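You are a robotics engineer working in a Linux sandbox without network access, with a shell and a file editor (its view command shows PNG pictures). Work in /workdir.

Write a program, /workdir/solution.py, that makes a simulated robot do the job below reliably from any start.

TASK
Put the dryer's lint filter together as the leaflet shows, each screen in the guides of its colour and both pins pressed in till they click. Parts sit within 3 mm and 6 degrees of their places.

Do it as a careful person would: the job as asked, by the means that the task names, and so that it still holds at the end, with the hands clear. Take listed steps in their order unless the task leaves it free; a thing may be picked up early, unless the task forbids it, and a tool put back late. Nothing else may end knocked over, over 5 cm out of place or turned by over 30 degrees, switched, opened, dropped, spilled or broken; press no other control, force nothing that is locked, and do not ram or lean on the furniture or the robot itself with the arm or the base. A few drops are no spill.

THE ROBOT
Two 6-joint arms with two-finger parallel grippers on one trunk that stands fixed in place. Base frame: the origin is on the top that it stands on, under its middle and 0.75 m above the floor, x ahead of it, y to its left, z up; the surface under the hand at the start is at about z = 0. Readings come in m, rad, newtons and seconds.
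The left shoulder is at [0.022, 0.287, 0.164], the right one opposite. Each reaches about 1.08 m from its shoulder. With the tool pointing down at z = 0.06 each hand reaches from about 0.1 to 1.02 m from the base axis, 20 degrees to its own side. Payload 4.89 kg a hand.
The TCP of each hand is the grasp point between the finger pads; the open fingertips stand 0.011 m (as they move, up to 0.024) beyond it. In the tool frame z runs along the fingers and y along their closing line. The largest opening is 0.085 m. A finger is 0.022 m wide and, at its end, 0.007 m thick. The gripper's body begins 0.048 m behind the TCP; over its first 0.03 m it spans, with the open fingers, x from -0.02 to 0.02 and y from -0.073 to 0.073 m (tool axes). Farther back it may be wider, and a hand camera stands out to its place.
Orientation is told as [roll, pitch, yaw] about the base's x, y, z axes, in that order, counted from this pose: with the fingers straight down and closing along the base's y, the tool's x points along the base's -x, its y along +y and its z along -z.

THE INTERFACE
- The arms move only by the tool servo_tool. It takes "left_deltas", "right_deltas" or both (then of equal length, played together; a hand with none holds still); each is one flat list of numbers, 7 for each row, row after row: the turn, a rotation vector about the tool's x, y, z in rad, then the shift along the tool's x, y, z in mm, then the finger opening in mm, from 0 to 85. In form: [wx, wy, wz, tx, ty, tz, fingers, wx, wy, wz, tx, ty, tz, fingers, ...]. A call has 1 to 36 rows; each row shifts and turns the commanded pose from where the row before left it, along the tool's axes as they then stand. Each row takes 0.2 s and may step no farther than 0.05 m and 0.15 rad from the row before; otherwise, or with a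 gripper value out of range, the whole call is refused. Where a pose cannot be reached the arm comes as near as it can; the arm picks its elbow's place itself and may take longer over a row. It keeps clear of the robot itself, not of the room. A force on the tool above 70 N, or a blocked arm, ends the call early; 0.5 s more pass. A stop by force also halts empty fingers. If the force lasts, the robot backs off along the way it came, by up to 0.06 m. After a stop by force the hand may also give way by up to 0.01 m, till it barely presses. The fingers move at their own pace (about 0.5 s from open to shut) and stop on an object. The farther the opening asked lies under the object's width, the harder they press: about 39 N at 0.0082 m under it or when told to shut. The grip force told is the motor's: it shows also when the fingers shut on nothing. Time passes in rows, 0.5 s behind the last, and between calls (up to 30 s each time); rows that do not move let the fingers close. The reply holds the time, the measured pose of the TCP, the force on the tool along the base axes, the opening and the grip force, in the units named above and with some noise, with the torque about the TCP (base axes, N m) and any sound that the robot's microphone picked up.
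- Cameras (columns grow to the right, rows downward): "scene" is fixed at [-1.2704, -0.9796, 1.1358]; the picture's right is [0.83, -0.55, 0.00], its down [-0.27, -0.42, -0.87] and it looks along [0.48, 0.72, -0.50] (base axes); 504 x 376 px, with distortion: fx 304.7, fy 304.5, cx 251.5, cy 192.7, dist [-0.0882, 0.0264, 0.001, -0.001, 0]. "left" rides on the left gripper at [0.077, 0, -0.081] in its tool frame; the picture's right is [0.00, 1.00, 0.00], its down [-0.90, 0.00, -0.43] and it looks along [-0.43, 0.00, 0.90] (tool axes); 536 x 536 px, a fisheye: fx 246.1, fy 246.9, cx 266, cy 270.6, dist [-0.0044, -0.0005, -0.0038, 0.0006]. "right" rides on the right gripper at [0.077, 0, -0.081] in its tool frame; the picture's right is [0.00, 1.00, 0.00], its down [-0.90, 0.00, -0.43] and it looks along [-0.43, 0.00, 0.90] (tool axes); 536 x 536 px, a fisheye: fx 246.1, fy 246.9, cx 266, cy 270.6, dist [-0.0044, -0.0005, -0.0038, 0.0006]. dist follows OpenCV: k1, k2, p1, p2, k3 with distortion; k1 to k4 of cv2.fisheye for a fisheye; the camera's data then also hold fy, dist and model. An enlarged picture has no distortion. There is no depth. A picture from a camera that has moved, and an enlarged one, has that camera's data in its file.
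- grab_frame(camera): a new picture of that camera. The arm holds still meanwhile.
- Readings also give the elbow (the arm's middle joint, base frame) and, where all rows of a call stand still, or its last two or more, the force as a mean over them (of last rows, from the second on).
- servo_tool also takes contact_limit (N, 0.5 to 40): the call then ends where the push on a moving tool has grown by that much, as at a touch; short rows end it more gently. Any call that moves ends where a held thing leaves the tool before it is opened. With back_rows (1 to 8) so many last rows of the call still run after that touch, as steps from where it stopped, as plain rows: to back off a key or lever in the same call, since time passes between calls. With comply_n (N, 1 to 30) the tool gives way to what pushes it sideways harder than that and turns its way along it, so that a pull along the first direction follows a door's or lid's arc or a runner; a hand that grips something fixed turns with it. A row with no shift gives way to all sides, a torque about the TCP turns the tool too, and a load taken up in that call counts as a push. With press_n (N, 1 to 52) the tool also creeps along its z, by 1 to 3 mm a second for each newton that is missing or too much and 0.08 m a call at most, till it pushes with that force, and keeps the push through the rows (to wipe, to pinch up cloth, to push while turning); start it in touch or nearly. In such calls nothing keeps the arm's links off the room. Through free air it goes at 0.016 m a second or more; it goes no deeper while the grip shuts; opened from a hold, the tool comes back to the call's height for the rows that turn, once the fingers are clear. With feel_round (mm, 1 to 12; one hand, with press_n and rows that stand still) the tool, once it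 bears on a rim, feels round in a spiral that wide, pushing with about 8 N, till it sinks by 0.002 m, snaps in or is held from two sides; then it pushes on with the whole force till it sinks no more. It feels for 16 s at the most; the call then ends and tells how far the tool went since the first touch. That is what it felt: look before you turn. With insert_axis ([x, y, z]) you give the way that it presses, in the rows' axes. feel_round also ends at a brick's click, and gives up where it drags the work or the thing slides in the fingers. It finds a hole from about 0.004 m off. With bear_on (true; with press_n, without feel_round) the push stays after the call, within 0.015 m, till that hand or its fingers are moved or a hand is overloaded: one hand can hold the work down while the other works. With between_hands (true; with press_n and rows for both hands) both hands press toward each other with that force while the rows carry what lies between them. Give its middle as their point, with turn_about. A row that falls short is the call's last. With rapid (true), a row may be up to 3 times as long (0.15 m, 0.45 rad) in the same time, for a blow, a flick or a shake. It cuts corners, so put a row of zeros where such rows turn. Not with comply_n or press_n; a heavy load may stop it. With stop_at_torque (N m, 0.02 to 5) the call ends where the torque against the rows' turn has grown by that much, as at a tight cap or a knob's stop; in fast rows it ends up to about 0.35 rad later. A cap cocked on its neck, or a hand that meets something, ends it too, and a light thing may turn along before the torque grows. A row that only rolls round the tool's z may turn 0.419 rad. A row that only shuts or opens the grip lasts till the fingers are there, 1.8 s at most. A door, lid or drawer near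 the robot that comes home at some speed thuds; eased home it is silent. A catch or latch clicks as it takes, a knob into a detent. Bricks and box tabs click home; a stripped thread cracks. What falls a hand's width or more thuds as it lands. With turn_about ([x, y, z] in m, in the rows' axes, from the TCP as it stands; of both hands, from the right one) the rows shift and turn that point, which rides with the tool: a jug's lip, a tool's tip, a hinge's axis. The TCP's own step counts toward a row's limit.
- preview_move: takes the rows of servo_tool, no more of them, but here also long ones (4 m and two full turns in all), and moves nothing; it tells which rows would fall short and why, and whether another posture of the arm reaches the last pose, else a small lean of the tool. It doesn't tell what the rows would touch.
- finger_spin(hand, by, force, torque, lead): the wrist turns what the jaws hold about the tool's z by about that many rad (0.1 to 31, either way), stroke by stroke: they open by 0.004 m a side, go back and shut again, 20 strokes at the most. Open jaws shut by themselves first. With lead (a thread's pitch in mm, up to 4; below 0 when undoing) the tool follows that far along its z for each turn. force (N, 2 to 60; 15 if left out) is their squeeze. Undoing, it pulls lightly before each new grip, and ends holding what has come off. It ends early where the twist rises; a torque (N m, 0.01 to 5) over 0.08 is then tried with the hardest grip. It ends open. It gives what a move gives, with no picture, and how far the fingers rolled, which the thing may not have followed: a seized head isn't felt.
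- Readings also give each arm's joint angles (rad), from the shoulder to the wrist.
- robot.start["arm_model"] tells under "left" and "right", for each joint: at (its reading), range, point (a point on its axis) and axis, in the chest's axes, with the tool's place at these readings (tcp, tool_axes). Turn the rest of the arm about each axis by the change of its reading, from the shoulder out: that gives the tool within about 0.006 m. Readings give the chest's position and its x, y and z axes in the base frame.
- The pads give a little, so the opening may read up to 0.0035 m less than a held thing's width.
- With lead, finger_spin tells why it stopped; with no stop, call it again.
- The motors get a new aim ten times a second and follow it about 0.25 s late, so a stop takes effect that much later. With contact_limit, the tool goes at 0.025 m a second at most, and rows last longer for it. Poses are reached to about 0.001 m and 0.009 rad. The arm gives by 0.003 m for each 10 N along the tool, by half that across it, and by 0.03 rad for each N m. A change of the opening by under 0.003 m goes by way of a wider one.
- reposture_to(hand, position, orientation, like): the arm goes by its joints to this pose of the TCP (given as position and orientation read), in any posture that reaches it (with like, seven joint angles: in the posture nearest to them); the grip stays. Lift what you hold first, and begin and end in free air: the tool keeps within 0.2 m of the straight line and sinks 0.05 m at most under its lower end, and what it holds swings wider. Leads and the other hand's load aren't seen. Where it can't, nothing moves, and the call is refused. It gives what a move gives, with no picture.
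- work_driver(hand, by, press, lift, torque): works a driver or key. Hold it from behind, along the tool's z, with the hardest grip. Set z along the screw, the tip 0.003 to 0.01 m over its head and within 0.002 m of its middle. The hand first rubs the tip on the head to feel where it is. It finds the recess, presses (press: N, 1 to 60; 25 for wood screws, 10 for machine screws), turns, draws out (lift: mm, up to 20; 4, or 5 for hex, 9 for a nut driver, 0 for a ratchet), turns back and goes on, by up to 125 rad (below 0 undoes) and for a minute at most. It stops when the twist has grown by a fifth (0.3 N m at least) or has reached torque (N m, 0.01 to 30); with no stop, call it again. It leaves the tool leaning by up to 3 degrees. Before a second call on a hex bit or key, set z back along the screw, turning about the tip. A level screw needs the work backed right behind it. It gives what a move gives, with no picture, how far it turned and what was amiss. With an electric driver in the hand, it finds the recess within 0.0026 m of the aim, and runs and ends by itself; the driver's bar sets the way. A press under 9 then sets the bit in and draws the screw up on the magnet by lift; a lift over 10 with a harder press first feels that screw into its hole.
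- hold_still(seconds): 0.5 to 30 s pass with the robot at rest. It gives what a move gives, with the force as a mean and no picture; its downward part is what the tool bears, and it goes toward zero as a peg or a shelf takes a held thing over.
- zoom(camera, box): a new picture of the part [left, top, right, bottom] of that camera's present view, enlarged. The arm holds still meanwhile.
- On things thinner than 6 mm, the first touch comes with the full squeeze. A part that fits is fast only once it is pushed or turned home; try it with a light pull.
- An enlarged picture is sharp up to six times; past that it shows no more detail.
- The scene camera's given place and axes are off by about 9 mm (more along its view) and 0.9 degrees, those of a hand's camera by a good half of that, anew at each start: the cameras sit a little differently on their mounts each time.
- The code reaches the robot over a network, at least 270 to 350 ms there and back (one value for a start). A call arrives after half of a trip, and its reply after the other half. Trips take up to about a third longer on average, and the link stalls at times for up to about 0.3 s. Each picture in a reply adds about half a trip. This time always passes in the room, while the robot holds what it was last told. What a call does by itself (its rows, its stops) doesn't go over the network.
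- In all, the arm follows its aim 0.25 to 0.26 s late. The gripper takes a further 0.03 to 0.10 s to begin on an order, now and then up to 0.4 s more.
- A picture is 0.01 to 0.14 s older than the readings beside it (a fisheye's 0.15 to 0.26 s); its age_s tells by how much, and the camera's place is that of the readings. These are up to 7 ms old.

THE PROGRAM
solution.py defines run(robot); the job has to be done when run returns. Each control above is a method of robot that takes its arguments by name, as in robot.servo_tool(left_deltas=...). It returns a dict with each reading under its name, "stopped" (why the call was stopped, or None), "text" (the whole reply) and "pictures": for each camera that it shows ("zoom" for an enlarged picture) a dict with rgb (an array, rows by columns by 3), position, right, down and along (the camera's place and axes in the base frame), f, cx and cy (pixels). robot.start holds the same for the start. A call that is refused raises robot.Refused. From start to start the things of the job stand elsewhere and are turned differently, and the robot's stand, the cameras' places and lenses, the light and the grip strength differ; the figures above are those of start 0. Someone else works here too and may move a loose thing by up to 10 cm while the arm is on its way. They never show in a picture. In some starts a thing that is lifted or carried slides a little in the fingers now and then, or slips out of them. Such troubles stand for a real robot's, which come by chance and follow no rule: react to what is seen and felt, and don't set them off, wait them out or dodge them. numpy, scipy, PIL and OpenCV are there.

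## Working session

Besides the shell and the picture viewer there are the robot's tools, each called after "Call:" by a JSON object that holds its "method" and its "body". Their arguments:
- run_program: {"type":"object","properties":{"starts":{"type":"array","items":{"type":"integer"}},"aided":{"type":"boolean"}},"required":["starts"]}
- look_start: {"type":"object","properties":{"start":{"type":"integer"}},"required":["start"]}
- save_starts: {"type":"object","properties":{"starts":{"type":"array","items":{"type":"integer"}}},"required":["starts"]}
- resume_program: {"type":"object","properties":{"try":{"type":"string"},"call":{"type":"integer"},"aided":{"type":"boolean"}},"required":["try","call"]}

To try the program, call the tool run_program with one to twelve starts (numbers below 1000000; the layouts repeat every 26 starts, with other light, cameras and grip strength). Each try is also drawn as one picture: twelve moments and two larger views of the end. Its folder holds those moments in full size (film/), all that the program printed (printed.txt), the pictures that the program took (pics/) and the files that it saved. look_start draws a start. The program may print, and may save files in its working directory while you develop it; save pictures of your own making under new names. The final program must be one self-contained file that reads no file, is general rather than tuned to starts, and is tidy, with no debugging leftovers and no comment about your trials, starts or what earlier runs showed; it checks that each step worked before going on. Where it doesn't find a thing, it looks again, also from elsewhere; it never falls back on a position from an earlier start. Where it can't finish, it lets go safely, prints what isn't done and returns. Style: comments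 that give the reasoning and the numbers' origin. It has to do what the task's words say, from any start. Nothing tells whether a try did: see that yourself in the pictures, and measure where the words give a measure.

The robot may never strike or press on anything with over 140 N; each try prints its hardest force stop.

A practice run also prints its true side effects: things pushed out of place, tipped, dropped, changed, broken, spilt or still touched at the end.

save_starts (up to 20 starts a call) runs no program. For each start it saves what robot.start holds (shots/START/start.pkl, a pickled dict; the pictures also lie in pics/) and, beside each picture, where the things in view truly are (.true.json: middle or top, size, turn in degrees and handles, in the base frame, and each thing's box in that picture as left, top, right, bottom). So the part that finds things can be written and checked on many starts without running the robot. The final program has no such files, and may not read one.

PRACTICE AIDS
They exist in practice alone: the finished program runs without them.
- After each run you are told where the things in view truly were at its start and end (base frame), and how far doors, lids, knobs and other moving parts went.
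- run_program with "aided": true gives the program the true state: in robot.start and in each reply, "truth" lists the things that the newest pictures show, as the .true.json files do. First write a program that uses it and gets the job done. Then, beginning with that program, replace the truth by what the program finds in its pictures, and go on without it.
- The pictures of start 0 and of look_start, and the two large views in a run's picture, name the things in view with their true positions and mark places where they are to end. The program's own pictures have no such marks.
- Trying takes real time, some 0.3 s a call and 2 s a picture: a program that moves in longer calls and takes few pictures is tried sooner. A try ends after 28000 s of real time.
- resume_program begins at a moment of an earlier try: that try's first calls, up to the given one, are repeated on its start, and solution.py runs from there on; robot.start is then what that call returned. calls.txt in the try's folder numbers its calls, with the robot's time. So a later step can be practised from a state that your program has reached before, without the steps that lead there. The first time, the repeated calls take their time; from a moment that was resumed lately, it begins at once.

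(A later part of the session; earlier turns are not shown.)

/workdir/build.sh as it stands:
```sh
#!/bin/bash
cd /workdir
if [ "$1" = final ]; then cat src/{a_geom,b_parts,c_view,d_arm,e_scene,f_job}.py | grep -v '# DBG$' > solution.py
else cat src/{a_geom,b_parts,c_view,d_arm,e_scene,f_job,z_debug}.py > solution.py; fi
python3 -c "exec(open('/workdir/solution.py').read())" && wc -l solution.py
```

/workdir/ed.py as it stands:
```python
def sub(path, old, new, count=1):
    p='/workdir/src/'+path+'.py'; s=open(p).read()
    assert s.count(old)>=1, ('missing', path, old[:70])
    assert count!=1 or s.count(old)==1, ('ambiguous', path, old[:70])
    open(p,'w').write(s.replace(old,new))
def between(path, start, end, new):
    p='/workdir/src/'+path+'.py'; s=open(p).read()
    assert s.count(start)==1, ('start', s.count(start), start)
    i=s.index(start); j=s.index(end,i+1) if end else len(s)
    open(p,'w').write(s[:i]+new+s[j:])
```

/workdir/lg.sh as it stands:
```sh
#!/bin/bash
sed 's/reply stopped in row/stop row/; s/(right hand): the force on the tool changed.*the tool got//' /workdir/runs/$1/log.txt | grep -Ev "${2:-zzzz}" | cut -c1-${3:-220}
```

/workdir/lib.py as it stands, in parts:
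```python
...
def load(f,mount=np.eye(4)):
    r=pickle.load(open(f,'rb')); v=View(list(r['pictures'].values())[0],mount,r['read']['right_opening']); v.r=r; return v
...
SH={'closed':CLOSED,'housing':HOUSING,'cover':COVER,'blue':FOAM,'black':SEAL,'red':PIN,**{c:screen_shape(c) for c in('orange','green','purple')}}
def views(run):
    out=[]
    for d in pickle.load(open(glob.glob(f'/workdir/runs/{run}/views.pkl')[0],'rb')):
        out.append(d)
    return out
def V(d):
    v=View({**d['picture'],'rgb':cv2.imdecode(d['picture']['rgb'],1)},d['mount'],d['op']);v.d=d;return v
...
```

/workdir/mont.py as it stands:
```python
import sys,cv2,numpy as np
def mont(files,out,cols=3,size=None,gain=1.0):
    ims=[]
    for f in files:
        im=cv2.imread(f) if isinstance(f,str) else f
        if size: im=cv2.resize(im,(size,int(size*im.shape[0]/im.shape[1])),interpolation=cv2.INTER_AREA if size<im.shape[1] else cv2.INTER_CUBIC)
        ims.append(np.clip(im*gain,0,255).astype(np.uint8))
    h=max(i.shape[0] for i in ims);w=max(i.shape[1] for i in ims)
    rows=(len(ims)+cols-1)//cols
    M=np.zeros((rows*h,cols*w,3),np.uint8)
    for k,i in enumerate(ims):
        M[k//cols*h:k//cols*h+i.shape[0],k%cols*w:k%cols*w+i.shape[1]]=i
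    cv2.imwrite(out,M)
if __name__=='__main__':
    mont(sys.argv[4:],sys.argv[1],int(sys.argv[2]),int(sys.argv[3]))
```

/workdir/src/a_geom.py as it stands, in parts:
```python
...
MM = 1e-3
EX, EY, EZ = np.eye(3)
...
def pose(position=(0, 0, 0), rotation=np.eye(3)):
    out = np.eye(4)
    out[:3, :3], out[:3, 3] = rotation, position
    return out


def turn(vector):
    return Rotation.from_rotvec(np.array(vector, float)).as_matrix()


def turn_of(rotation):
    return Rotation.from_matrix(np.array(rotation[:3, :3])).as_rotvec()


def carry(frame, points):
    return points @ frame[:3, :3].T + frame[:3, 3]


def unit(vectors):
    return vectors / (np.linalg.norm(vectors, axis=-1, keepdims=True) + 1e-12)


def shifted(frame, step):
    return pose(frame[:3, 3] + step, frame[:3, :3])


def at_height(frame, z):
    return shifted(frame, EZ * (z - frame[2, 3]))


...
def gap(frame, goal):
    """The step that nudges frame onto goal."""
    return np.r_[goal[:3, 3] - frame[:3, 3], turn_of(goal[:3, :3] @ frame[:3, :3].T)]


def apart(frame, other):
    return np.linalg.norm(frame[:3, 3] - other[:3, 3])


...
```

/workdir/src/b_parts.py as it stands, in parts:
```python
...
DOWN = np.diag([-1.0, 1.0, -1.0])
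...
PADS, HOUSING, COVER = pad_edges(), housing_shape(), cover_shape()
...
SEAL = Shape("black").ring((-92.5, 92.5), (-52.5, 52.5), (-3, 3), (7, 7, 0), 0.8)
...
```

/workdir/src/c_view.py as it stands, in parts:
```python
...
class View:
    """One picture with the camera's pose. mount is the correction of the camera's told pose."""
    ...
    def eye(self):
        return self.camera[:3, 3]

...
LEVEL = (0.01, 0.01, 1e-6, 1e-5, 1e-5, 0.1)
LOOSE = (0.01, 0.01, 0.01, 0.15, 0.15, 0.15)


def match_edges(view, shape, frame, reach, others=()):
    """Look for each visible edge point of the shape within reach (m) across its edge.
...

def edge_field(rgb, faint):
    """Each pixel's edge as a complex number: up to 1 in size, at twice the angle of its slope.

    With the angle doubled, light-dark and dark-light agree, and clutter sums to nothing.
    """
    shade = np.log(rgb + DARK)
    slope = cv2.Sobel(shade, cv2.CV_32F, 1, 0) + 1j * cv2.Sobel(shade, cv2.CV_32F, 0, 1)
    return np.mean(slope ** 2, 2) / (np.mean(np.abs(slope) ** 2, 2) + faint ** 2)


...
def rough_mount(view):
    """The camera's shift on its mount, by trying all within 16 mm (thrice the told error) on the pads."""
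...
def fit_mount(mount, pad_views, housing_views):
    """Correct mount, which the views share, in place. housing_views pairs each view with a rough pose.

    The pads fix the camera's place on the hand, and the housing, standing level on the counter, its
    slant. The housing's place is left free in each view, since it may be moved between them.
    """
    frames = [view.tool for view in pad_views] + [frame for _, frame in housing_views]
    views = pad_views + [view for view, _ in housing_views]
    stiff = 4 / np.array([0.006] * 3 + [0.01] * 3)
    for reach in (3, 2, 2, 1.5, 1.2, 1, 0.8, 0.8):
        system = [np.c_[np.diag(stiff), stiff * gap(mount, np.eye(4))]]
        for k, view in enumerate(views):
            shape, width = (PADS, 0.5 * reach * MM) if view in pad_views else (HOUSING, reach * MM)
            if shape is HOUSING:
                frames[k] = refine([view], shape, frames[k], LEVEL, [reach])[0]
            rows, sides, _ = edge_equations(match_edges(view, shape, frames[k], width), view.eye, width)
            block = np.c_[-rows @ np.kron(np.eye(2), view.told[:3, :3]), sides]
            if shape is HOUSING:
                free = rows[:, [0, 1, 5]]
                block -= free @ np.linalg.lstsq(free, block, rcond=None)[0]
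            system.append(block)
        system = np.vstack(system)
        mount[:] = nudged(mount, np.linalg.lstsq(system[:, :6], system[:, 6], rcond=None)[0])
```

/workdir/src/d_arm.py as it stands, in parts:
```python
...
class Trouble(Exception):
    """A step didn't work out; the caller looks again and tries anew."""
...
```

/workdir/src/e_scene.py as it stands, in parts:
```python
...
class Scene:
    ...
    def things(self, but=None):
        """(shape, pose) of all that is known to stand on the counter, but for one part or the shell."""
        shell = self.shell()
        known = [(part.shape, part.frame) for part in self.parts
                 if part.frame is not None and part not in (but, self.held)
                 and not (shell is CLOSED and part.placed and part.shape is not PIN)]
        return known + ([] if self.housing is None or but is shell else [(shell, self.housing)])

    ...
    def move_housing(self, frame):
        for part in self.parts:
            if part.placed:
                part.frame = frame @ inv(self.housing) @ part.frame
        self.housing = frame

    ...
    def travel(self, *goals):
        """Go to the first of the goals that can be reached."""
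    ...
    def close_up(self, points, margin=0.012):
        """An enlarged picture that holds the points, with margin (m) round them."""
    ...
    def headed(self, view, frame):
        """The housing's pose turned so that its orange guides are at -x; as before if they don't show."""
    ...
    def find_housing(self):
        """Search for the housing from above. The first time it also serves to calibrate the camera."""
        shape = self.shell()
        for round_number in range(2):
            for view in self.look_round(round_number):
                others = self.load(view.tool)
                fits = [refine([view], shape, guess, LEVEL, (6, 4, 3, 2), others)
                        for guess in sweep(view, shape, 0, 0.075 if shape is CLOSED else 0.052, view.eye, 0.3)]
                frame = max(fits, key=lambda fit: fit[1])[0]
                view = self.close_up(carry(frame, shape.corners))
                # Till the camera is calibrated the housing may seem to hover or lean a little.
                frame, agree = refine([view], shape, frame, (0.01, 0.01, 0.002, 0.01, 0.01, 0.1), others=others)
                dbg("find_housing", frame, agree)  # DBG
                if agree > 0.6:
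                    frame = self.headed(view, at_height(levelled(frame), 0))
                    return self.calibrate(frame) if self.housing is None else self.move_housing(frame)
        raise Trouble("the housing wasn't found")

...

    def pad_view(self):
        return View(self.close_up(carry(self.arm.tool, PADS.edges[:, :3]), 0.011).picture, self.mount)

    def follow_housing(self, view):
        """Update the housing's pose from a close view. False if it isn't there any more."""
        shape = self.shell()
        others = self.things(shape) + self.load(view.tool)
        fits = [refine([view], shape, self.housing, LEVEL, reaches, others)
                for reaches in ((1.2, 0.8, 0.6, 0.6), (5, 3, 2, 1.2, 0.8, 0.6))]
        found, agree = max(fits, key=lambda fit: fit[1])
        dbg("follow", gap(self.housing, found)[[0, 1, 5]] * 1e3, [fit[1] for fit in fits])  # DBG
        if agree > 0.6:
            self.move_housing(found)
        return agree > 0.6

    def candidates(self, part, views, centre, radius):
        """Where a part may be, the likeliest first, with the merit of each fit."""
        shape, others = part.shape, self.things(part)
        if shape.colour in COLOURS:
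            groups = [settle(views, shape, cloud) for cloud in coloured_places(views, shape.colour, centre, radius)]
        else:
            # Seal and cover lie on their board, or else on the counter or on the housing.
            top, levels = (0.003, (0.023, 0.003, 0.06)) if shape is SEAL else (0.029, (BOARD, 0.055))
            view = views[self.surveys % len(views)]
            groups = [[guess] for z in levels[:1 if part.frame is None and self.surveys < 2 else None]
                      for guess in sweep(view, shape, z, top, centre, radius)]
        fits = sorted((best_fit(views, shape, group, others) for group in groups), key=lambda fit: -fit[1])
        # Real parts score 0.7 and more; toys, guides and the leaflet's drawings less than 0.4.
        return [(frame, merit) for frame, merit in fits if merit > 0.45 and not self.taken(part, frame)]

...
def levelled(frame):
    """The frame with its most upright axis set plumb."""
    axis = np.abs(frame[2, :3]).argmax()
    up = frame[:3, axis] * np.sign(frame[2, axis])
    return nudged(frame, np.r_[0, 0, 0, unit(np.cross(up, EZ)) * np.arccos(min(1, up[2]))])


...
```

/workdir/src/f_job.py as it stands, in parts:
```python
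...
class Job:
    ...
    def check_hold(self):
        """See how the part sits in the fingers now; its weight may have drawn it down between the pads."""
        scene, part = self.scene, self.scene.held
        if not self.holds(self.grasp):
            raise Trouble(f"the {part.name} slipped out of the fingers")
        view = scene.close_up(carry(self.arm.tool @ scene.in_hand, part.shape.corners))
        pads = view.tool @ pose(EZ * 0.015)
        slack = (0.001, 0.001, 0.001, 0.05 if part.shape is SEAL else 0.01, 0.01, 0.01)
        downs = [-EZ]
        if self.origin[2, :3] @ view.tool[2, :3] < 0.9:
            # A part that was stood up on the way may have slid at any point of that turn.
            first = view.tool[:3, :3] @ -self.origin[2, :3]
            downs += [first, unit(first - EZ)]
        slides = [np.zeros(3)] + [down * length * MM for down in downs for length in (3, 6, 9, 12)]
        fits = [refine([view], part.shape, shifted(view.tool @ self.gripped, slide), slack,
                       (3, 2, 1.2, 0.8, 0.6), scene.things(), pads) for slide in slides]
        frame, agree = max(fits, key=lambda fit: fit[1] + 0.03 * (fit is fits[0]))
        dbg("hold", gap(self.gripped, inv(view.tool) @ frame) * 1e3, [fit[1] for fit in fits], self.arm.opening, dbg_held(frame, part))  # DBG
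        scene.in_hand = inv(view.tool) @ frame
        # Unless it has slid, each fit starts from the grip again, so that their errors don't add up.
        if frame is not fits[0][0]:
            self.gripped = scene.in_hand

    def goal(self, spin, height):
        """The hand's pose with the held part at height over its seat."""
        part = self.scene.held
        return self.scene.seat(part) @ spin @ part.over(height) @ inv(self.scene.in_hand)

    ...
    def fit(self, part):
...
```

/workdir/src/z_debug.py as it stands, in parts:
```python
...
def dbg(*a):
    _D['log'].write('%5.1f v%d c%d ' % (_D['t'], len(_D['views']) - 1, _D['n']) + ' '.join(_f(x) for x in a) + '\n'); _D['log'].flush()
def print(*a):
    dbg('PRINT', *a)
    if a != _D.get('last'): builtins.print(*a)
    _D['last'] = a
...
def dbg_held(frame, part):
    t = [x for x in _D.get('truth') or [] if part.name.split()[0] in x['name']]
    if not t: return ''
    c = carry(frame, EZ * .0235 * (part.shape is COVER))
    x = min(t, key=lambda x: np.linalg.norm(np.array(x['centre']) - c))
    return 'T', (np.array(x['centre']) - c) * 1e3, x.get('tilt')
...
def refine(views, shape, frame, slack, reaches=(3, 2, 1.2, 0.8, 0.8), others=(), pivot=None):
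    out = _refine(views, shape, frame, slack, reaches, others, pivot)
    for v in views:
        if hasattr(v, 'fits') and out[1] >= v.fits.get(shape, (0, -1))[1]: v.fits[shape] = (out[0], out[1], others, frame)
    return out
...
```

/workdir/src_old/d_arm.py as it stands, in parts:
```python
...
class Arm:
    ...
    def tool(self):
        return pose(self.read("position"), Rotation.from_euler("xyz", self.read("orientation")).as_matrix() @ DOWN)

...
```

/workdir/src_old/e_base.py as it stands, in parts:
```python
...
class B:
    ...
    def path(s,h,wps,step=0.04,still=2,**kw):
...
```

View /workdir/v/a.png

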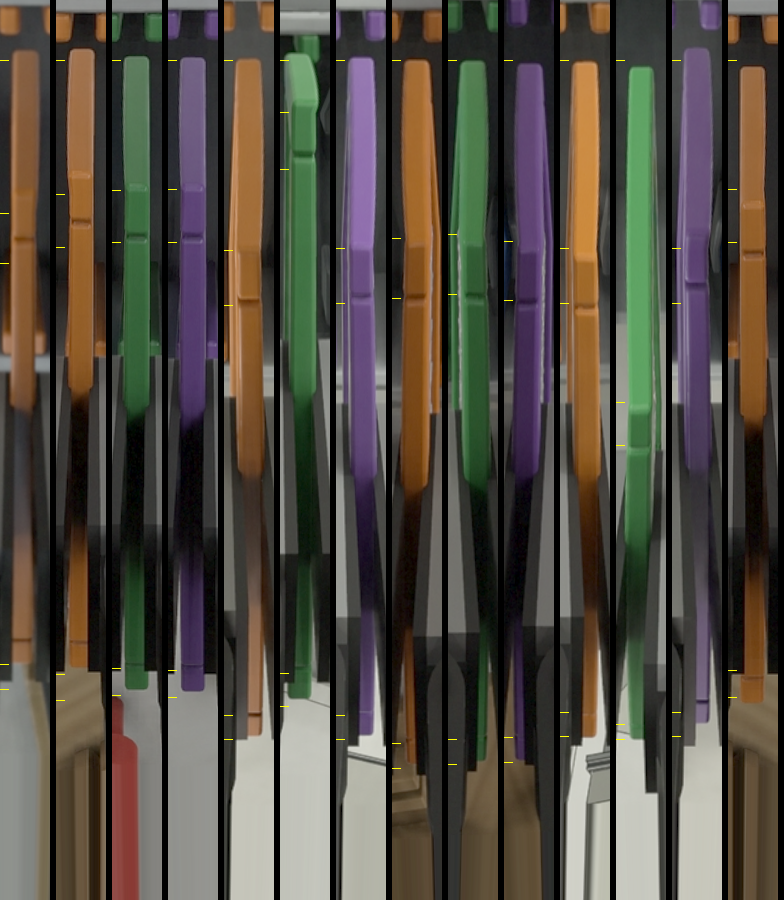

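```bash
cd /workdir && cat > t19.py <<'E'
from lib import *
import sys
def clean(T): return pose(T[:3,3],turn(turn_of(T)))
NM=dict(blue='foam',black='seal',red='pin')
for run in sys.argv[1:]:
    D=views(run)
    ids=[int(l.split()[1][1:]) for l in open(f'runs/{run}/log.txt') if ' hold ' in l]
    for i in ids:
        d=D[i];c=list(d['fits'])[0];v=V(d);T0=clean(d['fits'][c][3]);sh=SH[c]
        cen=lambda T:carry(T,EZ*.0235*(c=='cover'))
        tr=min([np.array(x['centre']) for x in d['truth'] if NM.get(c,c) in x['name']],key=lambda p:np.linalg.norm(p-cen(T0)))
        y=v.tool[:3,1];x=unit(np.cross(y,EZ));R=np.c_[x,y,np.cross(x,y)];pads=pose(carry(v.tool,EZ*.015),R)
        slack=(.0007,.001,.005,.05 if c=='black' else .01,.01,.01)
        fits=[refine([v],sh,shifted(T0,-EZ*z*MM),slack,(4,3,2,1.2,.8,.6),(),pads) for z in (0,5,10)]
        print(run[4:],i,c[:4],((tr-cen(T0))@R*1e3).round(1),'|',*['%s %.2f'%(((cen(f)-cen(T0))@R*1e3).round(1),q) for f,q in fits])
E
python3 t19.py 011_start4 011_start0 011_start1 011_start2 010_start1 | grep -v -E "cove|red " | awk 'NR%2==1' | tr -s ' '; python3 t19.py 011_start0 011_start1 | grep -E "cove|red " | awk 'NR%2==1'| tr -s ' '
```

```text
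start4 12 blue [-0.9 -0. 0.6] | [-0.1 0.3 0.1] 1.00 [-0.1 0.3 0.1] 1.00 [-0.1 0.3 0. ] 1.00
start4 20 blue [-1.5 -1.1 0.8] | [-0.2 -1.1 0.2] 1.00 [-0.2 -1.1 0.1] 1.00 [-0.2 -1.1 0.1] 1.00
start4 28 oran [-0.8 -0.6 -4.9] | [-0.2 -0.9 -5.1] 0.91 [-0.2 -0.9 -5.2] 0.91 [ 0.6 -0.9 -10. ] 0.89
start0 12 blue [-0.9 0.8 -2.4] | [-0.6 0.6 -2.6] 1.00 [-0.6 0.6 -2.6] 1.00 [-0.6 0.6 -2.7] 1.00
start0 20 blue [ 0.4 0.5 -0.5] | [ 0.3 0.3 -0.6] 1.00 [ 0.3 0.4 -0.7] 1.00 [ 0.4 0.4 -0.7] 1.00
start0 28 oran [-0.9 0.7 -6.6] | [-0.4 0.5 -6. ] 1.00 [-0.4 0.5 -6.1] 1.00 [-0.4 0.5 -6.2] 1.00
start0 36 gree [-0.7 -0.4 -0.8] | [-0.5 -0.5 -0.4] 0.94 [-0.5 -0.5 -0.5] 0.94 [ 0.3 -0.5 -5.3] 0.89
start0 44 purp [-0.4 0.3 -1.3] | [-0.4 0.1 -0.5] 0.89 [-0.3 0.1 -0.7] 0.89 [-0.3 0.1 -0.8] 0.89
start0 52 blac [-0.1 -0.7 0.1] | [-0.1 -0.7 0.2] 0.90 [ 0.3 -0.5 -0.5] 0.70 [ 1.1 -0.5 -6.4] 0.42
start1 12 blue [-1.5 -0.9 -0.4] | [-0.1 -0.4 -0.7] 1.00 [-0. -0.4 -0.7] 1.00 [-0. -0.4 -0.8] 1.00
start1 20 blue [0. 0.6 0.1] | [ 0.3 0.5 -0.5] 1.00 [ 0.4 0.5 -0.6] 1.00 [ 0.4 0.5 -0.7] 1.00
start1 28 oran [-0.9 -0.5 -0.4] | [-0.1 -0.3 -0.6] 0.90 [ 0.2 -0.4 -2. ] 0.90 [ 0.5 -0.5 -3.5] 0.88
start1 36 gree [-1.6 1.6 -0.5] | [ 0.1 -0.1 -2. ] 0.91 [ 0.2 -0.3 -6.3] 0.91 [ -0.1 -0. -10.7] 0.80
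start1 44 purp [-0.7 0.2 -0.9] | [-0.2 0. -1. ] 1.00 [ 0. -0. -2.2] 1.00 [ 0.3 -0.1 -3.4] 1.00
start1 52 blac [-1.2 -0.1 -0.1] | [-0. 0.4 -0.5] 0.84 [ 0. 0.4 -0.6] 0.84 [ 1.1 -0.1 -5.6] 0.51
start2 12 blue [ 0.4 -0.2 0.2] | [-0. -0.2 -0.1] 1.00 [-0. -0.2 -0. ] 1.00 [-0. -0.2 -0.1] 1.00
start2 20 blue [ 0.3 -1.7 -1.1] | [ 0.2 -1.1 -0.6] 1.00 [ 0.2 -1.1 -0.6] 1.00 [ 0.3 -1.1 -0.7] 1.00
start2 28 oran [ 0.9 0.2 -0.9] | [-0.1 -0.3 -0.4] 0.87 [ 0.2 -0.4 -1.7] 0.89 [ 0.5 -0.5 -3.2] 0.89
start2 36 gree [-0. -1. -0.9] | [-0.1 -0.7 0.3] 0.91 [ 0.2 -0.8 -1.1] 0.91 [ 0.4 -0.9 -2.5] 0.91
start2 44 purp [ 0.8 -0.1 -1.1] | [0. 0.3 1.1] 0.95 [ 0.3 0.2 -0.3] 0.93 [ 0.6 0.2 -1.9] 0.91
start2 52 blac [-0.8 0.1 0.8] | [-0.3 0.1 0.5] 0.94 [-0.3 0.1 0.3] 0.95 [ 1. 0.6 -4.5] 0.43
start1 12 blue [0.1 0.5 0.1] | [ 0.5 0.1 -0.1] 0.98 [ 0.6 0.1 -0.1] 0.98 [ 0.6 0.1 -0.2] 0.98
start1 20 blue [-1.7 -0.3 1.6] | [-0.1 -0.1 0.6] 1.00 [-0.1 -0.1 0.6] 1.00 [-0. -0.1 0.5] 0.98
start1 28 oran [0.5 0.3 0.2] | [0. 0. 0.3] 0.98 [ 0.3 -0. -0.9] 0.98 [ 0.6 -0.1 -2.4] 0.98
start1 36 gree [ 0.7 0.5 -1. ] | [0.1 0.1 1.2] 0.98 [0.3 0.1 0.8] 0.98 [0.5 0.1 0.3] 0.98
start1 40 gree [ 0.7 0.4 -0.6] | [0. 0.1 0.1] 0.98 [ 0.2 0.1 -0.3] 0.98 [ 0.4 0.1 -0.8] 0.98
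start1 48 purp [-1.2 -0.5 -1.1] | [-0.5 -0.1 -5.1] 1.00 [-0.3 -0.2 -6.4] 1.00 [-0. -0.2 -7.6] 1.00
start1 56 blac [-2.2 -0.8 -0.7] | [-1.2 -0.1 -1.1] 0.95 [-1.2 -0.1 -1.1] 0.95 [ 0.7 -0.6 -8.1] 0.40
start0 65 cove [-0.7 -0.4 -0.1] | [-0.2 -0.4 0.1] 0.92 [-0.2 -0.4 0. ] 0.92 [-0.2 -0.4 0. ] 0.92
start0 68 cove [-0.9 -0.5 0.3] | [-0.2 -0.4 -0.1] 0.95 [-0.1 -0.4 -0.1] 0.95 [-0.2 -0.4 -0.1] 0.95
start0 74 red [-0.4 0.5 -0.5] | [-0.3 0.4 -0.4] 0.71 [-0.2 0.4 -0.6] 0.71 [-0.1 0.4 -0.7] 0.69
start0 82 red [-0.6 0. -0.5] | [-0.3 0.1 -0.5] 0.62 [-0.2 0.1 -0.7] 0.62 [-0.1 0.1 -0.8] 0.62
start1 60 cove [ 0.3 -0.8 0.8] | [ 0.3 -0.5 0.3] 0.94 [ 0.3 -0.5 0.3] 0.94 [ 0.3 -0.5 0.3] 0.94
start1 66 red [-0.6 0.6 -0.2] | [-0.3 0.4 -0.5] 0.92 [-0.2 0.4 -0.6] 0.92 [-0.2 0.4 -0.8] 0.92
start1 74 red [-0.4 -1. -1.1] | [-0.2 -0.4 -1. ] 0.92 [-0.1 -0.4 -1.1] 0.92 [ 0. -0.4 -1.2] 0.92
start1 78 red [-0.3 -0.7 -1.1] | [-0.4 -0.3 -0.8] 0.81 [-0.4 -0.3 -0.9] 0.81 [-0.3 -0.3 -1. ] 0.81
```

```bash
cd /workdir && python3 - <<'E'
from ed import *
between('f_job','        pads = view.tool @ pose(EZ * 0.015)','    def goal(self','''        level = unit(np.cross(view.tool[:3, 1], EZ))
        pads = pose(carry(view.tool, EZ * 0.015), np.c_[level, np.cross(EZ, level), EZ])
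        # A part that was stood up on the way may have slid in what is now a level direction.
        turned = self.origin[2, :3] @ view.tool[2, :3] < 0.9
        slack = (0.005 if turned else 0.0007, 0.001, 0.005, 0.05 if part.shape is SEAL else 0.01,
                 0.1 if turned else 0.01, 0.01)
        slides = [np.zeros(3), -EZ] + turned * [level, -level]
        fits = [refine([view], part.shape, shifted(view.tool @ self.gripped, slide * 6 * MM), slack,
                       (4, 3, 2, 1.2, 0.8, 0.6), scene.things(), pads) for slide in slides]
        frame, agree = max(fits, key=lambda fit: fit[1] + 0.05 * (fit is fits[0]))
        dbg("hold", gap(self.gripped, inv(view.tool) @ frame) * 1e3, [fit[1] for fit in fits], self.arm.opening, dbg_held(frame, part))  # DBG
        scene.in_hand = inv(view.tool) @ frame
        # Unless it has slid, each fit starts from the grip again, so that their errors don't add up.
        if apart(scene.in_hand, self.gripped) > 2.5 * MM:
            self.gripped = scene.in_hand

''')
sub('c_view','''def edge_field(rgb, faint):''','''def track(view, shape, frame, slack, others):
    """Like refine, from several starts: the housing's many parallel edges can each pass for their neighbour."""
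    fits = [refine([view], shape, frame, slack, (1.2, 0.8, 0.6, 0.6), others)]
    fits += [refine([view], shape, frame @ pose([x * MM, y * MM, 0]), slack, (4, 2.5, 1.5, 1, 0.6, 0.6), others)
             for x, y in ((0, 0), (3, 3), (-3, 3), (3, -3), (-3, -3))]
    return max(fits, key=lambda fit: fit[1])


def edge_field(rgb, faint):''')
sub('c_view','''LOOSE = (0.01, 0.01, 0.01, 0.15, 0.15, 0.15)
''','''LOOSE = (0.01, 0.01, 0.01, 0.15, 0.15, 0.15)
# Till the camera is calibrated, a level thing may seem to hover or lean a little.
NEARLY_LEVEL = (0.01, 0.01, 0.002, 0.01, 0.01, 0.1)
''')
sub('c_view','for reach in (3, 2, 2, 1.5, 1.2, 1, 0.8, 0.8):','for reach in (3, 3, 2, 2, 1.5, 1.5, 1.2, 1, 1, 0.8, 0.8, 0.8):')
between('e_scene','''                # Till the camera is calibrated the housing''','    def pad_view','''                frame, agree = track(view, shape, frame, NEARLY_LEVEL, others)
                dbg("find_housing", frame, agree)  # DBG
                if agree > 0.65:
                    frame = self.headed(view, at_height(levelled(frame), 0))
                    if self.housing is not None:
                        return self.move_housing(frame)
                    if self.calibrate(frame):
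                        return None
        raise Trouble("the housing wasn't found")

    def calibrate(self, frame):
        """Fit the camera's mount to the pads and to the housing, seen from near by with the hand turned.

        False if the housing was moved away meanwhile.
        """
        pads, housings = [], []
        for yaw in (-0.8, 0.8):
            self.travel(*(pose(frame[:3, 3] + [x, 0, 0.15], turn(EZ * yaw) @ DOWN) for x in (0.02, 0.08)))
            view = self.close_up(carry(frame, HOUSING.corners))
            frame, agree = track(view, HOUSING, frame, NEARLY_LEVEL, [])
            if agree < 0.65:
                return False
            frame = at_height(levelled(frame), 0)
            housings.append((view, frame))
            pads.append(self.pad_view())
        fit_mount(self.mount, pads, housings)
        self.housing = track(view, HOUSING, frame, LEVEL, [])[0]
        dbg("mount", self.mount, [track(view, HOUSING, frame, LEVEL, []) for view, frame in housings])  # DBG
        return True

''')
between('e_scene','''        others = self.things(shape) + self.load(view.tool)''','    def candidates','''        found, agree = track(view, shape, self.housing, LEVEL, self.things(shape) + self.load(view.tool))
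        dbg("follow", gap(self.housing, found)[[0, 1, 5]] * 1e3, agree)  # DBG
        if agree > 0.65:
            self.move_housing(found)
        return agree > 0.65

''')
E
./build.sh; python3 - <<'E'
import sys;sys.path.insert(0,'/workdir')
from lib import *
for run in ('011_start0','011_start1','011_start2','011_start4'):
    D=views(run);m0=D[6]['mount'].copy();m=np.eye(4);m[:]=rough_mount(View(V(D[0]).picture,m));hv=[];f=D[2]['fits']['housing'][0];t=time.time();qs=[]
    for i in (3,5):
        v=V(D[i]);v.mount=m;f,q=track(v,HOUSING,f,NEARLY_LEVEL,[]);f=pose(f[:3,3]*[1,1,0],turn(EZ*np.arctan2(f[1,0],f[0,0])));hv.append((v,f));qs.append(round(q,2))
    fit_mount(m,[View(V(D[i]).picture,m) for i in (4,6)],hv);r=[track(v,HOUSING,T,LEVEL,[]) for v,T in hv];print(run,qs,(gap(m0,m)*1e3).round(2),[round(x[1],2) for x in r],(gap(r[0][0],r[1][0])*1e3).round(2)[[0,1,5]],time.time()-t)
E
```

```text
1562 solution.py
011_start0 [0.93, 0.93] [ 0.01  0.   -0.    0.01 -0.07  0.02] [0.92, 0.93] [ 0.02 -0.39 -0.03] 1.995924949645996
011_start1 [0.96, 0.97] [-0.06  0.03 -0.03  0.4   0.44 -0.27] [0.96, 0.97] [-0.21  0.56  0.42] 1.9587364196777344
011_start2 [0.93, 0.96] [ 0.3  -0.36  0.06 -4.69 -2.34  0.9 ] [0.92, 0.95] [ 0.08 -0.2  -0.54] 2.376206398010254
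011_start4 [0.93, 0.89] [-0.04  0.06 -0.02  0.63  0.29 -0.06] [0.93, 0.89] [ 0.66 -0.03 -2.69] 2.7987959384918213
```

Call:
{"method": "run_program", "body": {"starts": [3,6,24,22], "aided": true}}

```text
start 3: the program crashed; ended at 81 s after 47 calls; force stops 0; side effects: filter foam1 is still touched; picture: runs/012_start3/film.png
truly, at the start (base frame, m): filter housing middle [0.225, -0.029, 0.026], turned -14.0 degrees; orange mesh screen middle [0.365, 0.148, 0.039], turned -90.0 degrees; green mesh screen middle [0.365, 0.258, 0.039], turned -90.0 degrees; purple mesh screen middle [0.365, 0.203, 0.039], turned -90.0 degrees; filter foam block middle [0.502, 0.253, 0.03], turned 72.0 degrees; filter foam block middle [0.155, 0.288, 0.012], turned 131.0 degrees; seal frame middle [0.245, -0.295, 0.023], turned -87.0 degrees; filter cover middle [0.375, -0.288, 0.032], turned -87.0 degrees; locking pin middle [0.425, -0.009, 0.02], turned 26.0 degrees; locking pin middle [0.154, 0.119, 0.02], turned 107.0 degrees; small spray bottle trigger middle [0.57, 0.769, 0.18], turned to -0.0 degrees (shut 0.0, open 20.0); small spray bottle middle [0.58, 0.74, 0.112], turned -70.0 degrees; cream trolley middle [0.488, 0.475, 0.382], turned -90.0 degrees; lint roller middle [0.34, 0.67, 0.026], turned -6.0 degrees; lint filter leaflet middle [0.56, -0.032, 0.133], turned -90.0 degrees; iron plug middle [0.738, 0.84, 0.18], turned -90.0 degrees
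truly, at the end (base frame, m): filter housing middle [0.225, -0.029, 0.026], turned -14.0 degrees; orange mesh screen middle [0.365, 0.148, 0.039], turned -90.0 degrees; green mesh screen middle [0.365, 0.258, 0.039], turned -90.0 degrees; purple mesh screen middle [0.365, 0.203, 0.039], turned -90.0 degrees; filter foam block middle [0.502, 0.253, 0.03], turned 72.0 degrees; filter foam block middle [0.196, -0.021, 0.118], turned -14.0 degrees; seal frame middle [0.245, -0.295, 0.023], turned -87.0 degrees; filter cover middle [0.375, -0.288, 0.032], turned -87.0 degrees; locking pin middle [0.154, 0.119, 0.02], turned 107.0 degrees; lint filter parts board middle [0.31, 0.203, 0.017], turned -90.0 degrees; lint filter fittings board middle [0.309, -0.291, 0.01], turned -87.0 degrees; top white drawer unit drawer middle [0.169, -0.22, -0.111], slid to 0.0 (shut 0.0, open 0.475); lint filter leaflet middle [0.56, -0.032, 0.133], turned -90.0 degrees; second white drawer unit drawer middle [0.169, -0.22, -0.241], slid to 0.0 (shut 0.0, open 0.475); trolley castor middle [0.307, 0.383, 0.028], turned to 0.0 degrees (shut 0.0, open 360.0); trolley wheel middle [0.302, 0.383, 0.015], turned to 0.0 degrees (shut 0.0, open 360.0)
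truly, parts that move: small spray bottle trigger turns from 0 (shut) to 20 (open) degrees: -0 at the start, -0 to -0 on the way, -0 at the end; top white drawer unit drawer slides from 0 (shut) to 475 (open) mm: 0 at the start, 0 to 0 on the way, 0 at the end; trolley castor turns from 0 (shut) to 360 (open) degrees: 0 at the start, 0 to 0 on the way, 0 at the end; trolley wheel turns from 0 (shut) to 360 (open) degrees: 0 at the start, 0 to 0 on the way, 0 at the end; trolley castor turns from 0 (shut) to 360 (open) degrees: 0 at the start, 0 to 0 on the way, 0 at the end; trolley wheel turns from 0 (shut) to 360 (open) degrees: 0 at the start, 0 to 0 on the way, 0 at the end; trolley castor turns from 0 (shut) to 360 (open) degrees: 0 at the start, 0 to 0 on the way, 0 at the end; trolley wheel turns from 0 (shut) to 360 (open) degrees: 0 at the start, 0 to 0 on the way, 0 at the end
Traceback (most recent call last):
  File "solution.py", line 1556, in run
    try: _run(_Robot(robot))
         ~~~~^^^^^^^^^^^^^^^
  File "solution.py", line 1493, in run
    job.work()
    ~~~~~~~~^^
  File "solution.py", line 1482, in work
    self.fit(part)
    ~~~~~~~~^^^^^^
  File "solution.py", line 1455, in fit
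    self.lower(part)
    ~~~~~~~~~~^^^^^^
  File "solution.py", line 1330, in lower
    spin, drop = self.bring(part)
                 ~~~~~~~~~~^^^^^^
  File "solution.py", line 1315, in bring
    self.check_hold()
    ~~~~~~~~~~~~~~~^^
  File "solution.py", line 1281, in check_hold
    slides = [np.zeros(3), -EZ] + turned * [level, -level]
                                  ~~~~~~~^~~~~~~~~~~~~~~~~
TypeError: can't multiply sequence by non-int of type 'numpy.bool'

start 6: the program crashed; ended at 77 s after 48 calls; force stops 0; side effects: filter foam0 is still touched; picture: runs/012_start6/film.png
truly, at the start (base frame, m): filter housing middle [0.29, 0.018, 0.026], turned -90.0 degrees; orange mesh screen middle [0.365, 0.198, 0.039], turned -90.0 degrees; green mesh screen middle [0.365, 0.308, 0.039], turned -90.0 degrees; purple mesh screen middle [0.365, 0.253, 0.039], turned -90.0 degrees; filter foam block middle [0.284, 0.335, 0.038], turned -20.0 degrees; filter foam block middle [0.161, 0.175, 0.016], turned 34.0 degrees; seal frame middle [0.261, -0.254, 0.023], turned -90.0 degrees; filter cover middle [0.391, -0.254, 0.032], turned -90.0 degrees; locking pin middle [0.326, 0.17, 0.028], turned -77.0 degrees; locking pin middle [0.205, -0.071, 0.02], turned 72.0 degrees; lint filter leaflet middle [0.56, 0.018, 0.133], turned -90.0 degrees; lint filter parts board middle [0.31, 0.253, 0.017], turned -90.0 degrees; trolley castor middle [0.307, 0.433, 0.028], turned to 0.0 degrees (shut 0.0, open 360.0); trolley wheel middle [0.302, 0.433, 0.015], turned to 0.0 degrees (shut 0.0, open 360.0); cream trolley middle [0.488, 0.525, 0.382], turned -90.0 degrees; toy panda middle [0.69, 0.285, 0.05], turned -90.0 degrees
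truly, at the end (base frame, m): filter housing middle [0.29, 0.018, 0.026], turned -90.0 degrees; orange mesh screen middle [0.365, 0.198, 0.039], turned -90.0 degrees; green mesh screen middle [0.365, 0.308, 0.039], turned -90.0 degrees; purple mesh screen middle [0.365, 0.253, 0.039], turned -90.0 degrees; filter foam block middle [0.291, 0.048, 0.12], turned 90.0 degrees; filter foam block middle [0.161, 0.175, 0.016], turned 34.0 degrees; seal frame middle [0.261, -0.254, 0.023], turned -90.0 degrees; filter cover middle [0.391, -0.254, 0.032], turned -90.0 degrees; locking pin middle [0.326, 0.17, 0.028], turned -77.0 degrees; locking pin middle [0.205, -0.071, 0.02], turned 72.0 degrees; lint filter parts board middle [0.31, 0.253, 0.017], turned -90.0 degrees; lint filter leaflet middle [0.56, 0.018, 0.133], turned -90.0 degrees; lint filter fittings board middle [0.325, -0.254, 0.01], turned -90.0 degrees; trolley castor middle [0.307, 0.433, 0.028], turned to 0.0 degrees (shut 0.0, open 360.0); trolley wheel middle [0.302, 0.433, 0.015], turned to 0.0 degrees (shut 0.0, open 360.0)
truly, parts that move: trolley castor turns from 0 (shut) to 360 (open) degrees: 0 at the start, 0 to 0 on the way, 0 at the end; trolley wheel turns from 0 (shut) to 360 (open) degrees: 0 at the start, 0 to 0 on the way, 0 at the end; top white drawer unit drawer slides from 0 (shut) to 475 (open) mm: 0 at the start, 0 to 0 on the way, 0 at the end; trolley castor turns from 0 (shut) to 360 (open) degrees: 0 at the start, 0 to 0 on the way, 0 at the end; trolley wheel turns from 0 (shut) to 360 (open) degrees: 0 at the start, 0 to 0 on the way, 0 at the end; trolley castor turns from 0 (shut) to 360 (open) degrees: 0 at the start, 0 to 0 on the way, 0 at the end; trolley wheel turns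 from 0 (shut) to 360 (open) degrees: 0 at the start, 0 to 0 on the way, 0 at the end; trolley wheel turns from 0 (shut) to 360 (open) degrees: 0 at the start, 0 to 0 on the way, 0 at the end
Traceback (most recent call last):
  File "solution.py", line 1556, in run
    try: _run(_Robot(robot))
         ~~~~^^^^^^^^^^^^^^^
  File "solution.py", line 1493, in run
    job.work()
    ~~~~~~~~^^
  File "solution.py", line 1482, in work
    self.fit(part)
    ~~~~~~~~^^^^^^
  File "solution.py", line 1455, in fit
    self.lower(part)
    ~~~~~~~~~~^^^^^^
  File "solution.py", line 1330, in lower
    spin, drop = self.bring(part)
                 ~~~~~~~~~~^^^^^^
  File "solution.py", line 1315, in bring
    self.check_hold()
    ~~~~~~~~~~~~~~~^^
  File "solution.py", line 1281, in check_hold
    slides = [np.zeros(3), -EZ] + turned * [level, -level]
                                  ~~~~~~~^~~~~~~~~~~~~~~~~
TypeError: can't multiply sequence by non-int of type 'numpy.bool'

start 24: the program crashed; ended at 47 s after 35 calls; force stops 0; side effects: none; picture: runs/012_start24/film.png
truly, at the start (base frame, m): filter housing middle [0.278, -0.376, 0.026], turned -49.0 degrees; orange mesh screen middle [0.365, -0.202, 0.039], turned -90.0 degrees; green mesh screen middle [0.365, -0.092, 0.039], turned -90.0 degrees; purple mesh screen middle [0.365, -0.147, 0.039], turned -90.0 degrees; filter foam block middle [0.09, -0.077, 0.03], turned -49.0 degrees; filter foam block middle [0.026, -0.256, 0.03], turned -166.0 degrees; seal frame middle [0.261, -0.654, 0.023], turned -90.0 degrees; filter cover middle [0.391, -0.654, 0.032], turned -90.0 degrees; locking pin middle [0.449, -0.061, 0.02], turned 67.0 degrees; small spray bottle trigger middle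 [0.57, 0.419, 0.18], turned to -0.0 degrees (shut 0.0, open 20.0); iron plug middle [0.738, 0.49, 0.18], turned -90.0 degrees; small spray bottle middle [0.58, 0.39, 0.112], turned -70.0 degrees; lint filter leaflet middle [0.56, -0.382, 0.133], turned -90.0 degrees; iron cord middle [0.696, 0.539, 0.036]; pen pot middle [0.67, 0.31, 0.049], turned -90.0 degrees; iron heat dial middle [0.625, 0.735, 0.084], turned to 0.0 degrees (shut 0.0, open 270.0)
truly, at the end (base frame, m): filter housing middle [0.278, -0.376, 0.026], turned -49.0 degrees; orange mesh screen middle [0.053, -0.2, 0.002], turned -165.0 degrees; green mesh screen middle [0.365, -0.092, 0.039], turned -90.0 degrees; purple mesh screen middle [0.365, -0.147, 0.039], turned -90.0 degrees; filter foam block middle [0.09, -0.077, 0.03], turned -49.0 degrees; filter foam block middle [0.024, -0.257, 0.03], turned -164.0 degrees; seal frame middle [0.26, -0.655, 0.023], turned -90.0 degrees; filter cover middle [0.388, -0.654, 0.032], turned -89.0 degrees; locking pin middle [0.193, -0.129, 0.012], turned 72.0 degrees; locking pin middle [0.449, -0.061, 0.02], turned 67.0 degrees; lint filter leaflet middle [0.367, -0.39, 0.071], turned -76.0 degrees; lint filter fittings board middle [0.324, -0.655, 0.01], turned -90.0 degrees; lint filter parts board middle [0.309, -0.147, 0.017], turned -90.0 degrees
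truly, parts that move: small spray bottle trigger turns from 0 (shut) to 20 (open) degrees: -0 at the start, -0 to -0 on the way, -0 at the end; iron heat dial turns from 0 (shut) to 270 (open) degrees: 0 at the start, 0 to 0 on the way, 0 at the end; trolley castor turns from 0 (shut) to 360 (open) degrees: 10.9 at the start, -10.2 to 10.9 on the way, -10.2 at the end; trolley wheel turns from 0 (shut) to 360 (open) degrees: 37.1 at the start, 31.9 to 37.1 on the way, 31.9 at the end; trolley castor turns from 0 (shut) to 360 (open) degrees: -10.2 at the start, -10.2 to -10.2 on the way, -10.2 at the end; trolley castor turns from 0 (shut) to 360 (open) degrees: -20.9 at the start, -20.9 to -20.9 on the way, -20.9 at the end
Traceback (most recent call last):
  File "solution.py", line 1556, in run
    try: _run(_Robot(robot))
         ~~~~^^^^^^^^^^^^^^^
  File "solution.py", line 1493, in run
    job.work()
    ~~~~~~~~^^
  File "solution.py", line 1476, in work
    scene.begin()
    ~~~~~~~~~~~^^
  File "solution.py", line 1122, in begin
    self.find_housing()
    ~~~~~~~~~~~~~~~~~^^
  File "solution.py", line 1042, in find_housing
    raise Trouble("the housing wasn't found")
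<run_path>.Trouble: the housing wasn't found

start 22: the program crashed; ended at 42 s after 34 calls; force stops 0; side effects: none; picture: runs/012_start22/film.png
truly, at the start (base frame, m): filter housing middle [0.281, -0.065, 0.026], turned -10.0 degrees; orange mesh screen middle [0.37, 0.142, 0.039], turned -92.0 degrees; green mesh screen middle [0.373, 0.252, 0.039], turned -92.0 degrees; purple mesh screen middle [0.371, 0.197, 0.039], turned -92.0 degrees; filter foam block middle [0.158, 0.289, 0.012], turned 157.0 degrees; filter foam block middle [0.259, 0.102, 0.036], turned 139.0 degrees; seal frame middle [0.255, -0.314, 0.023], turned -88.0 degrees; filter cover middle [0.385, -0.31, 0.032], turned -88.0 degrees; small spray bottle trigger middle [0.57, 0.769, 0.18], turned to -0.0 degrees (shut 0.0, open 20.0); small spray bottle middle [0.58, 0.74, 0.112], turned -70.0 degrees; lint filter leaflet middle [0.56, -0.032, 0.133], turned -90.0 degrees; cream trolley middle [0.488, 0.475, 0.382], turned -90.0 degrees; lint roller middle [0.34, 0.67, 0.026], turned -6.0 degrees; iron plug middle [0.738, 0.84, 0.18], turned -90.0 degrees; pen pot middle [0.67, 0.66, 0.049], turned -90.0 degrees; trolley castor middle [0.307, 0.567, 0.028], turned to 0.0 degrees (shut 0.0, open 360.0)
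truly, at the end (base frame, m): filter housing middle [0.281, -0.065, 0.026], turned -10.0 degrees; orange mesh screen middle [0.161, 0.15, 0.002], turned -93.0 degrees; green mesh screen middle [0.372, 0.252, 0.039], turned -91.0 degrees; purple mesh screen middle [0.37, 0.2, 0.039], turned -91.0 degrees; filter foam block middle [0.158, 0.289, 0.012], turned 157.0 degrees; filter foam block middle [0.176, 0.05, 0.012], turned 4.0 degrees; seal frame middle [0.254, -0.314, 0.023], turned -88.0 degrees; filter cover middle [0.382, -0.31, 0.032], turned -87.0 degrees; lint filter fittings board middle [0.318, -0.312, 0.01], turned -88.0 degrees; lint filter leaflet middle [0.374, -0.033, 0.072], turned -75.0 degrees; slate grey hand towel middle [0.366, -0.673, 0.066], its own corners [[0.52, -0.629, 0.088], [0.168, -0.646, -0.015], [0.209, -0.787, 0.069], [0.539, -0.815, 0.003]], 26% lying open; dark brown hand towel middle [0.488, -0.601, 0.013], its own corners [[0.571, -0.734, 0.003], [0.286, -0.634, 0.004], [0.335, -0.684, 0.004], [0.549, -0.759, 0.009]], 27% lying open
truly, parts that move: small spray bottle trigger turns from 0 (shut) to 20 (open) degrees: -0 at the start, -0 to -0 on the way, -0 at the end; trolley castor turns from 0 (shut) to 360 (open) degrees: 0 at the start, 0 to 0 on the way, 0 at the end; top white drawer unit drawer slides from 0 (shut) to 475 (open) mm: 0 at the start, 0 to 0 on the way, 0 at the end; trolley wheel turns from 0 (shut) to 360 (open) degrees: 0 at the start, 0 to 0 on the way, 0 at the end
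Traceback (most recent call last):
  File "solution.py", line 1556, in run
    try: _run(_Robot(robot))
         ~~~~^^^^^^^^^^^^^^^
  File "solution.py", line 1493, in run
    job.work()
    ~~~~~~~~^^
  File "solution.py", line 1476, in work
    scene.begin()
    ~~~~~~~~~~~^^
  File "solution.py", line 1122, in begin
    self.find_housing()
    ~~~~~~~~~~~~~~~~~^^
  File "solution.py", line 1042, in find_housing
    raise Trouble("the housing wasn't found")
<run_path>.Trouble: the housing wasn't found
```

```bash
cd /workdir && ./lg.sh 012_start22 zzz 300 | head -12; ./lg.sh 012_start24 zzz 300 | head -8; head -12 runs/012_start22/calls.txt | cut -c1-150; ls runs/012_start22/film; python3 - <<'E'
import cv2,glob,sys
sys.path.insert(0,'/workdir')
from mont import mont
f=sorted(glob.glob('/workdir/runs/012_start22/film/*.png'))
ims=[cv2.imread(x) for x in f[:6]];print(ims[0].shape)
mont([cv2.resize(i,(533,400)) for i in ims],'/workdir/v/a.png',3)
E
```

```text
 13.2 v2 c9 find_housing <257.0 -305.2 -1.3|-0.3 -0.0 94.6> 0.33
 18.4 v4 c14 find_housing <257.5 -316.3 -1.9|0.1 -0.1 96.3> 0.359
 24.6 v6 c19 find_housing <242.3 -235.0 0.3|0.0 0.1 98.2> 0.282
 29.6 v8 c24 find_housing <326.5 209.9 -0.5|-1.6 0.3 2.5> 0.325
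 35.4 v10 c29 find_housing <195.3 -5.0 -0.1|0.1 -0.2 105.4> 0.391
 40.5 v12 c34 find_housing <250.5 -309.7 0.1|-0.4 0.0 94.6> 0.393
 40.5 v12 c34 Traceback (most recent call last):
  File "solution.py", line 1556, in run
    try: _run(_Robot(robot))
         ~~~~^^^^^^^^^^^^^^^
  File "solution.py", line 1493, in run
    job.work()
 15.8 v2 c10 find_housing <340.3 -222.2 -0.8|0.0 0.2 10.7> 0.253
 21.4 v4 c15 find_housing <309.2 -143.8 0.5|-0.5 -0.1 0.0> 0.379
 28.2 v6 c20 find_housing <306.7 -109.8 -0.5|-0.3 0.1 2.5> 0.354
 33.7 v8 c25 find_housing <530.8 -369.9 -2.3|0.9 -0.2 104.2> 0.351
 40.0 v10 c30 find_housing <305.5 -116.6 -1.8|-0.3 -0.1 4.5> 0.343
 45.4 v12 c35 find_housing <318.8 -139.7 -0.7|0.6 0.3 1.6> 0.411
 45.4 v12 c35 Traceback (most recent call last):
  File "solution.py", line 1556, in run
1 6.9 s servo_tool
2 7.2 s preview_move
3 10.4 s servo_tool
4 10.7 s zoom
5 11.5 s preview_move
6 11.8 s preview_move
7 13.2 s servo_tool
8 13.5 s grab_frame
9 14.9 s zoom
10 15.7 s preview_move
11 16.0 s preview_move
12 18.4 s servo_tool
00_0s.png
01_7s.png
02_7s.png
03_13s.png
04_18s.png
05_25s.png
06_25s.png
07_30s.png
08_35s.png
09_41s.png
10_41s.png
11_42s.png
(400, 640, 3)
```

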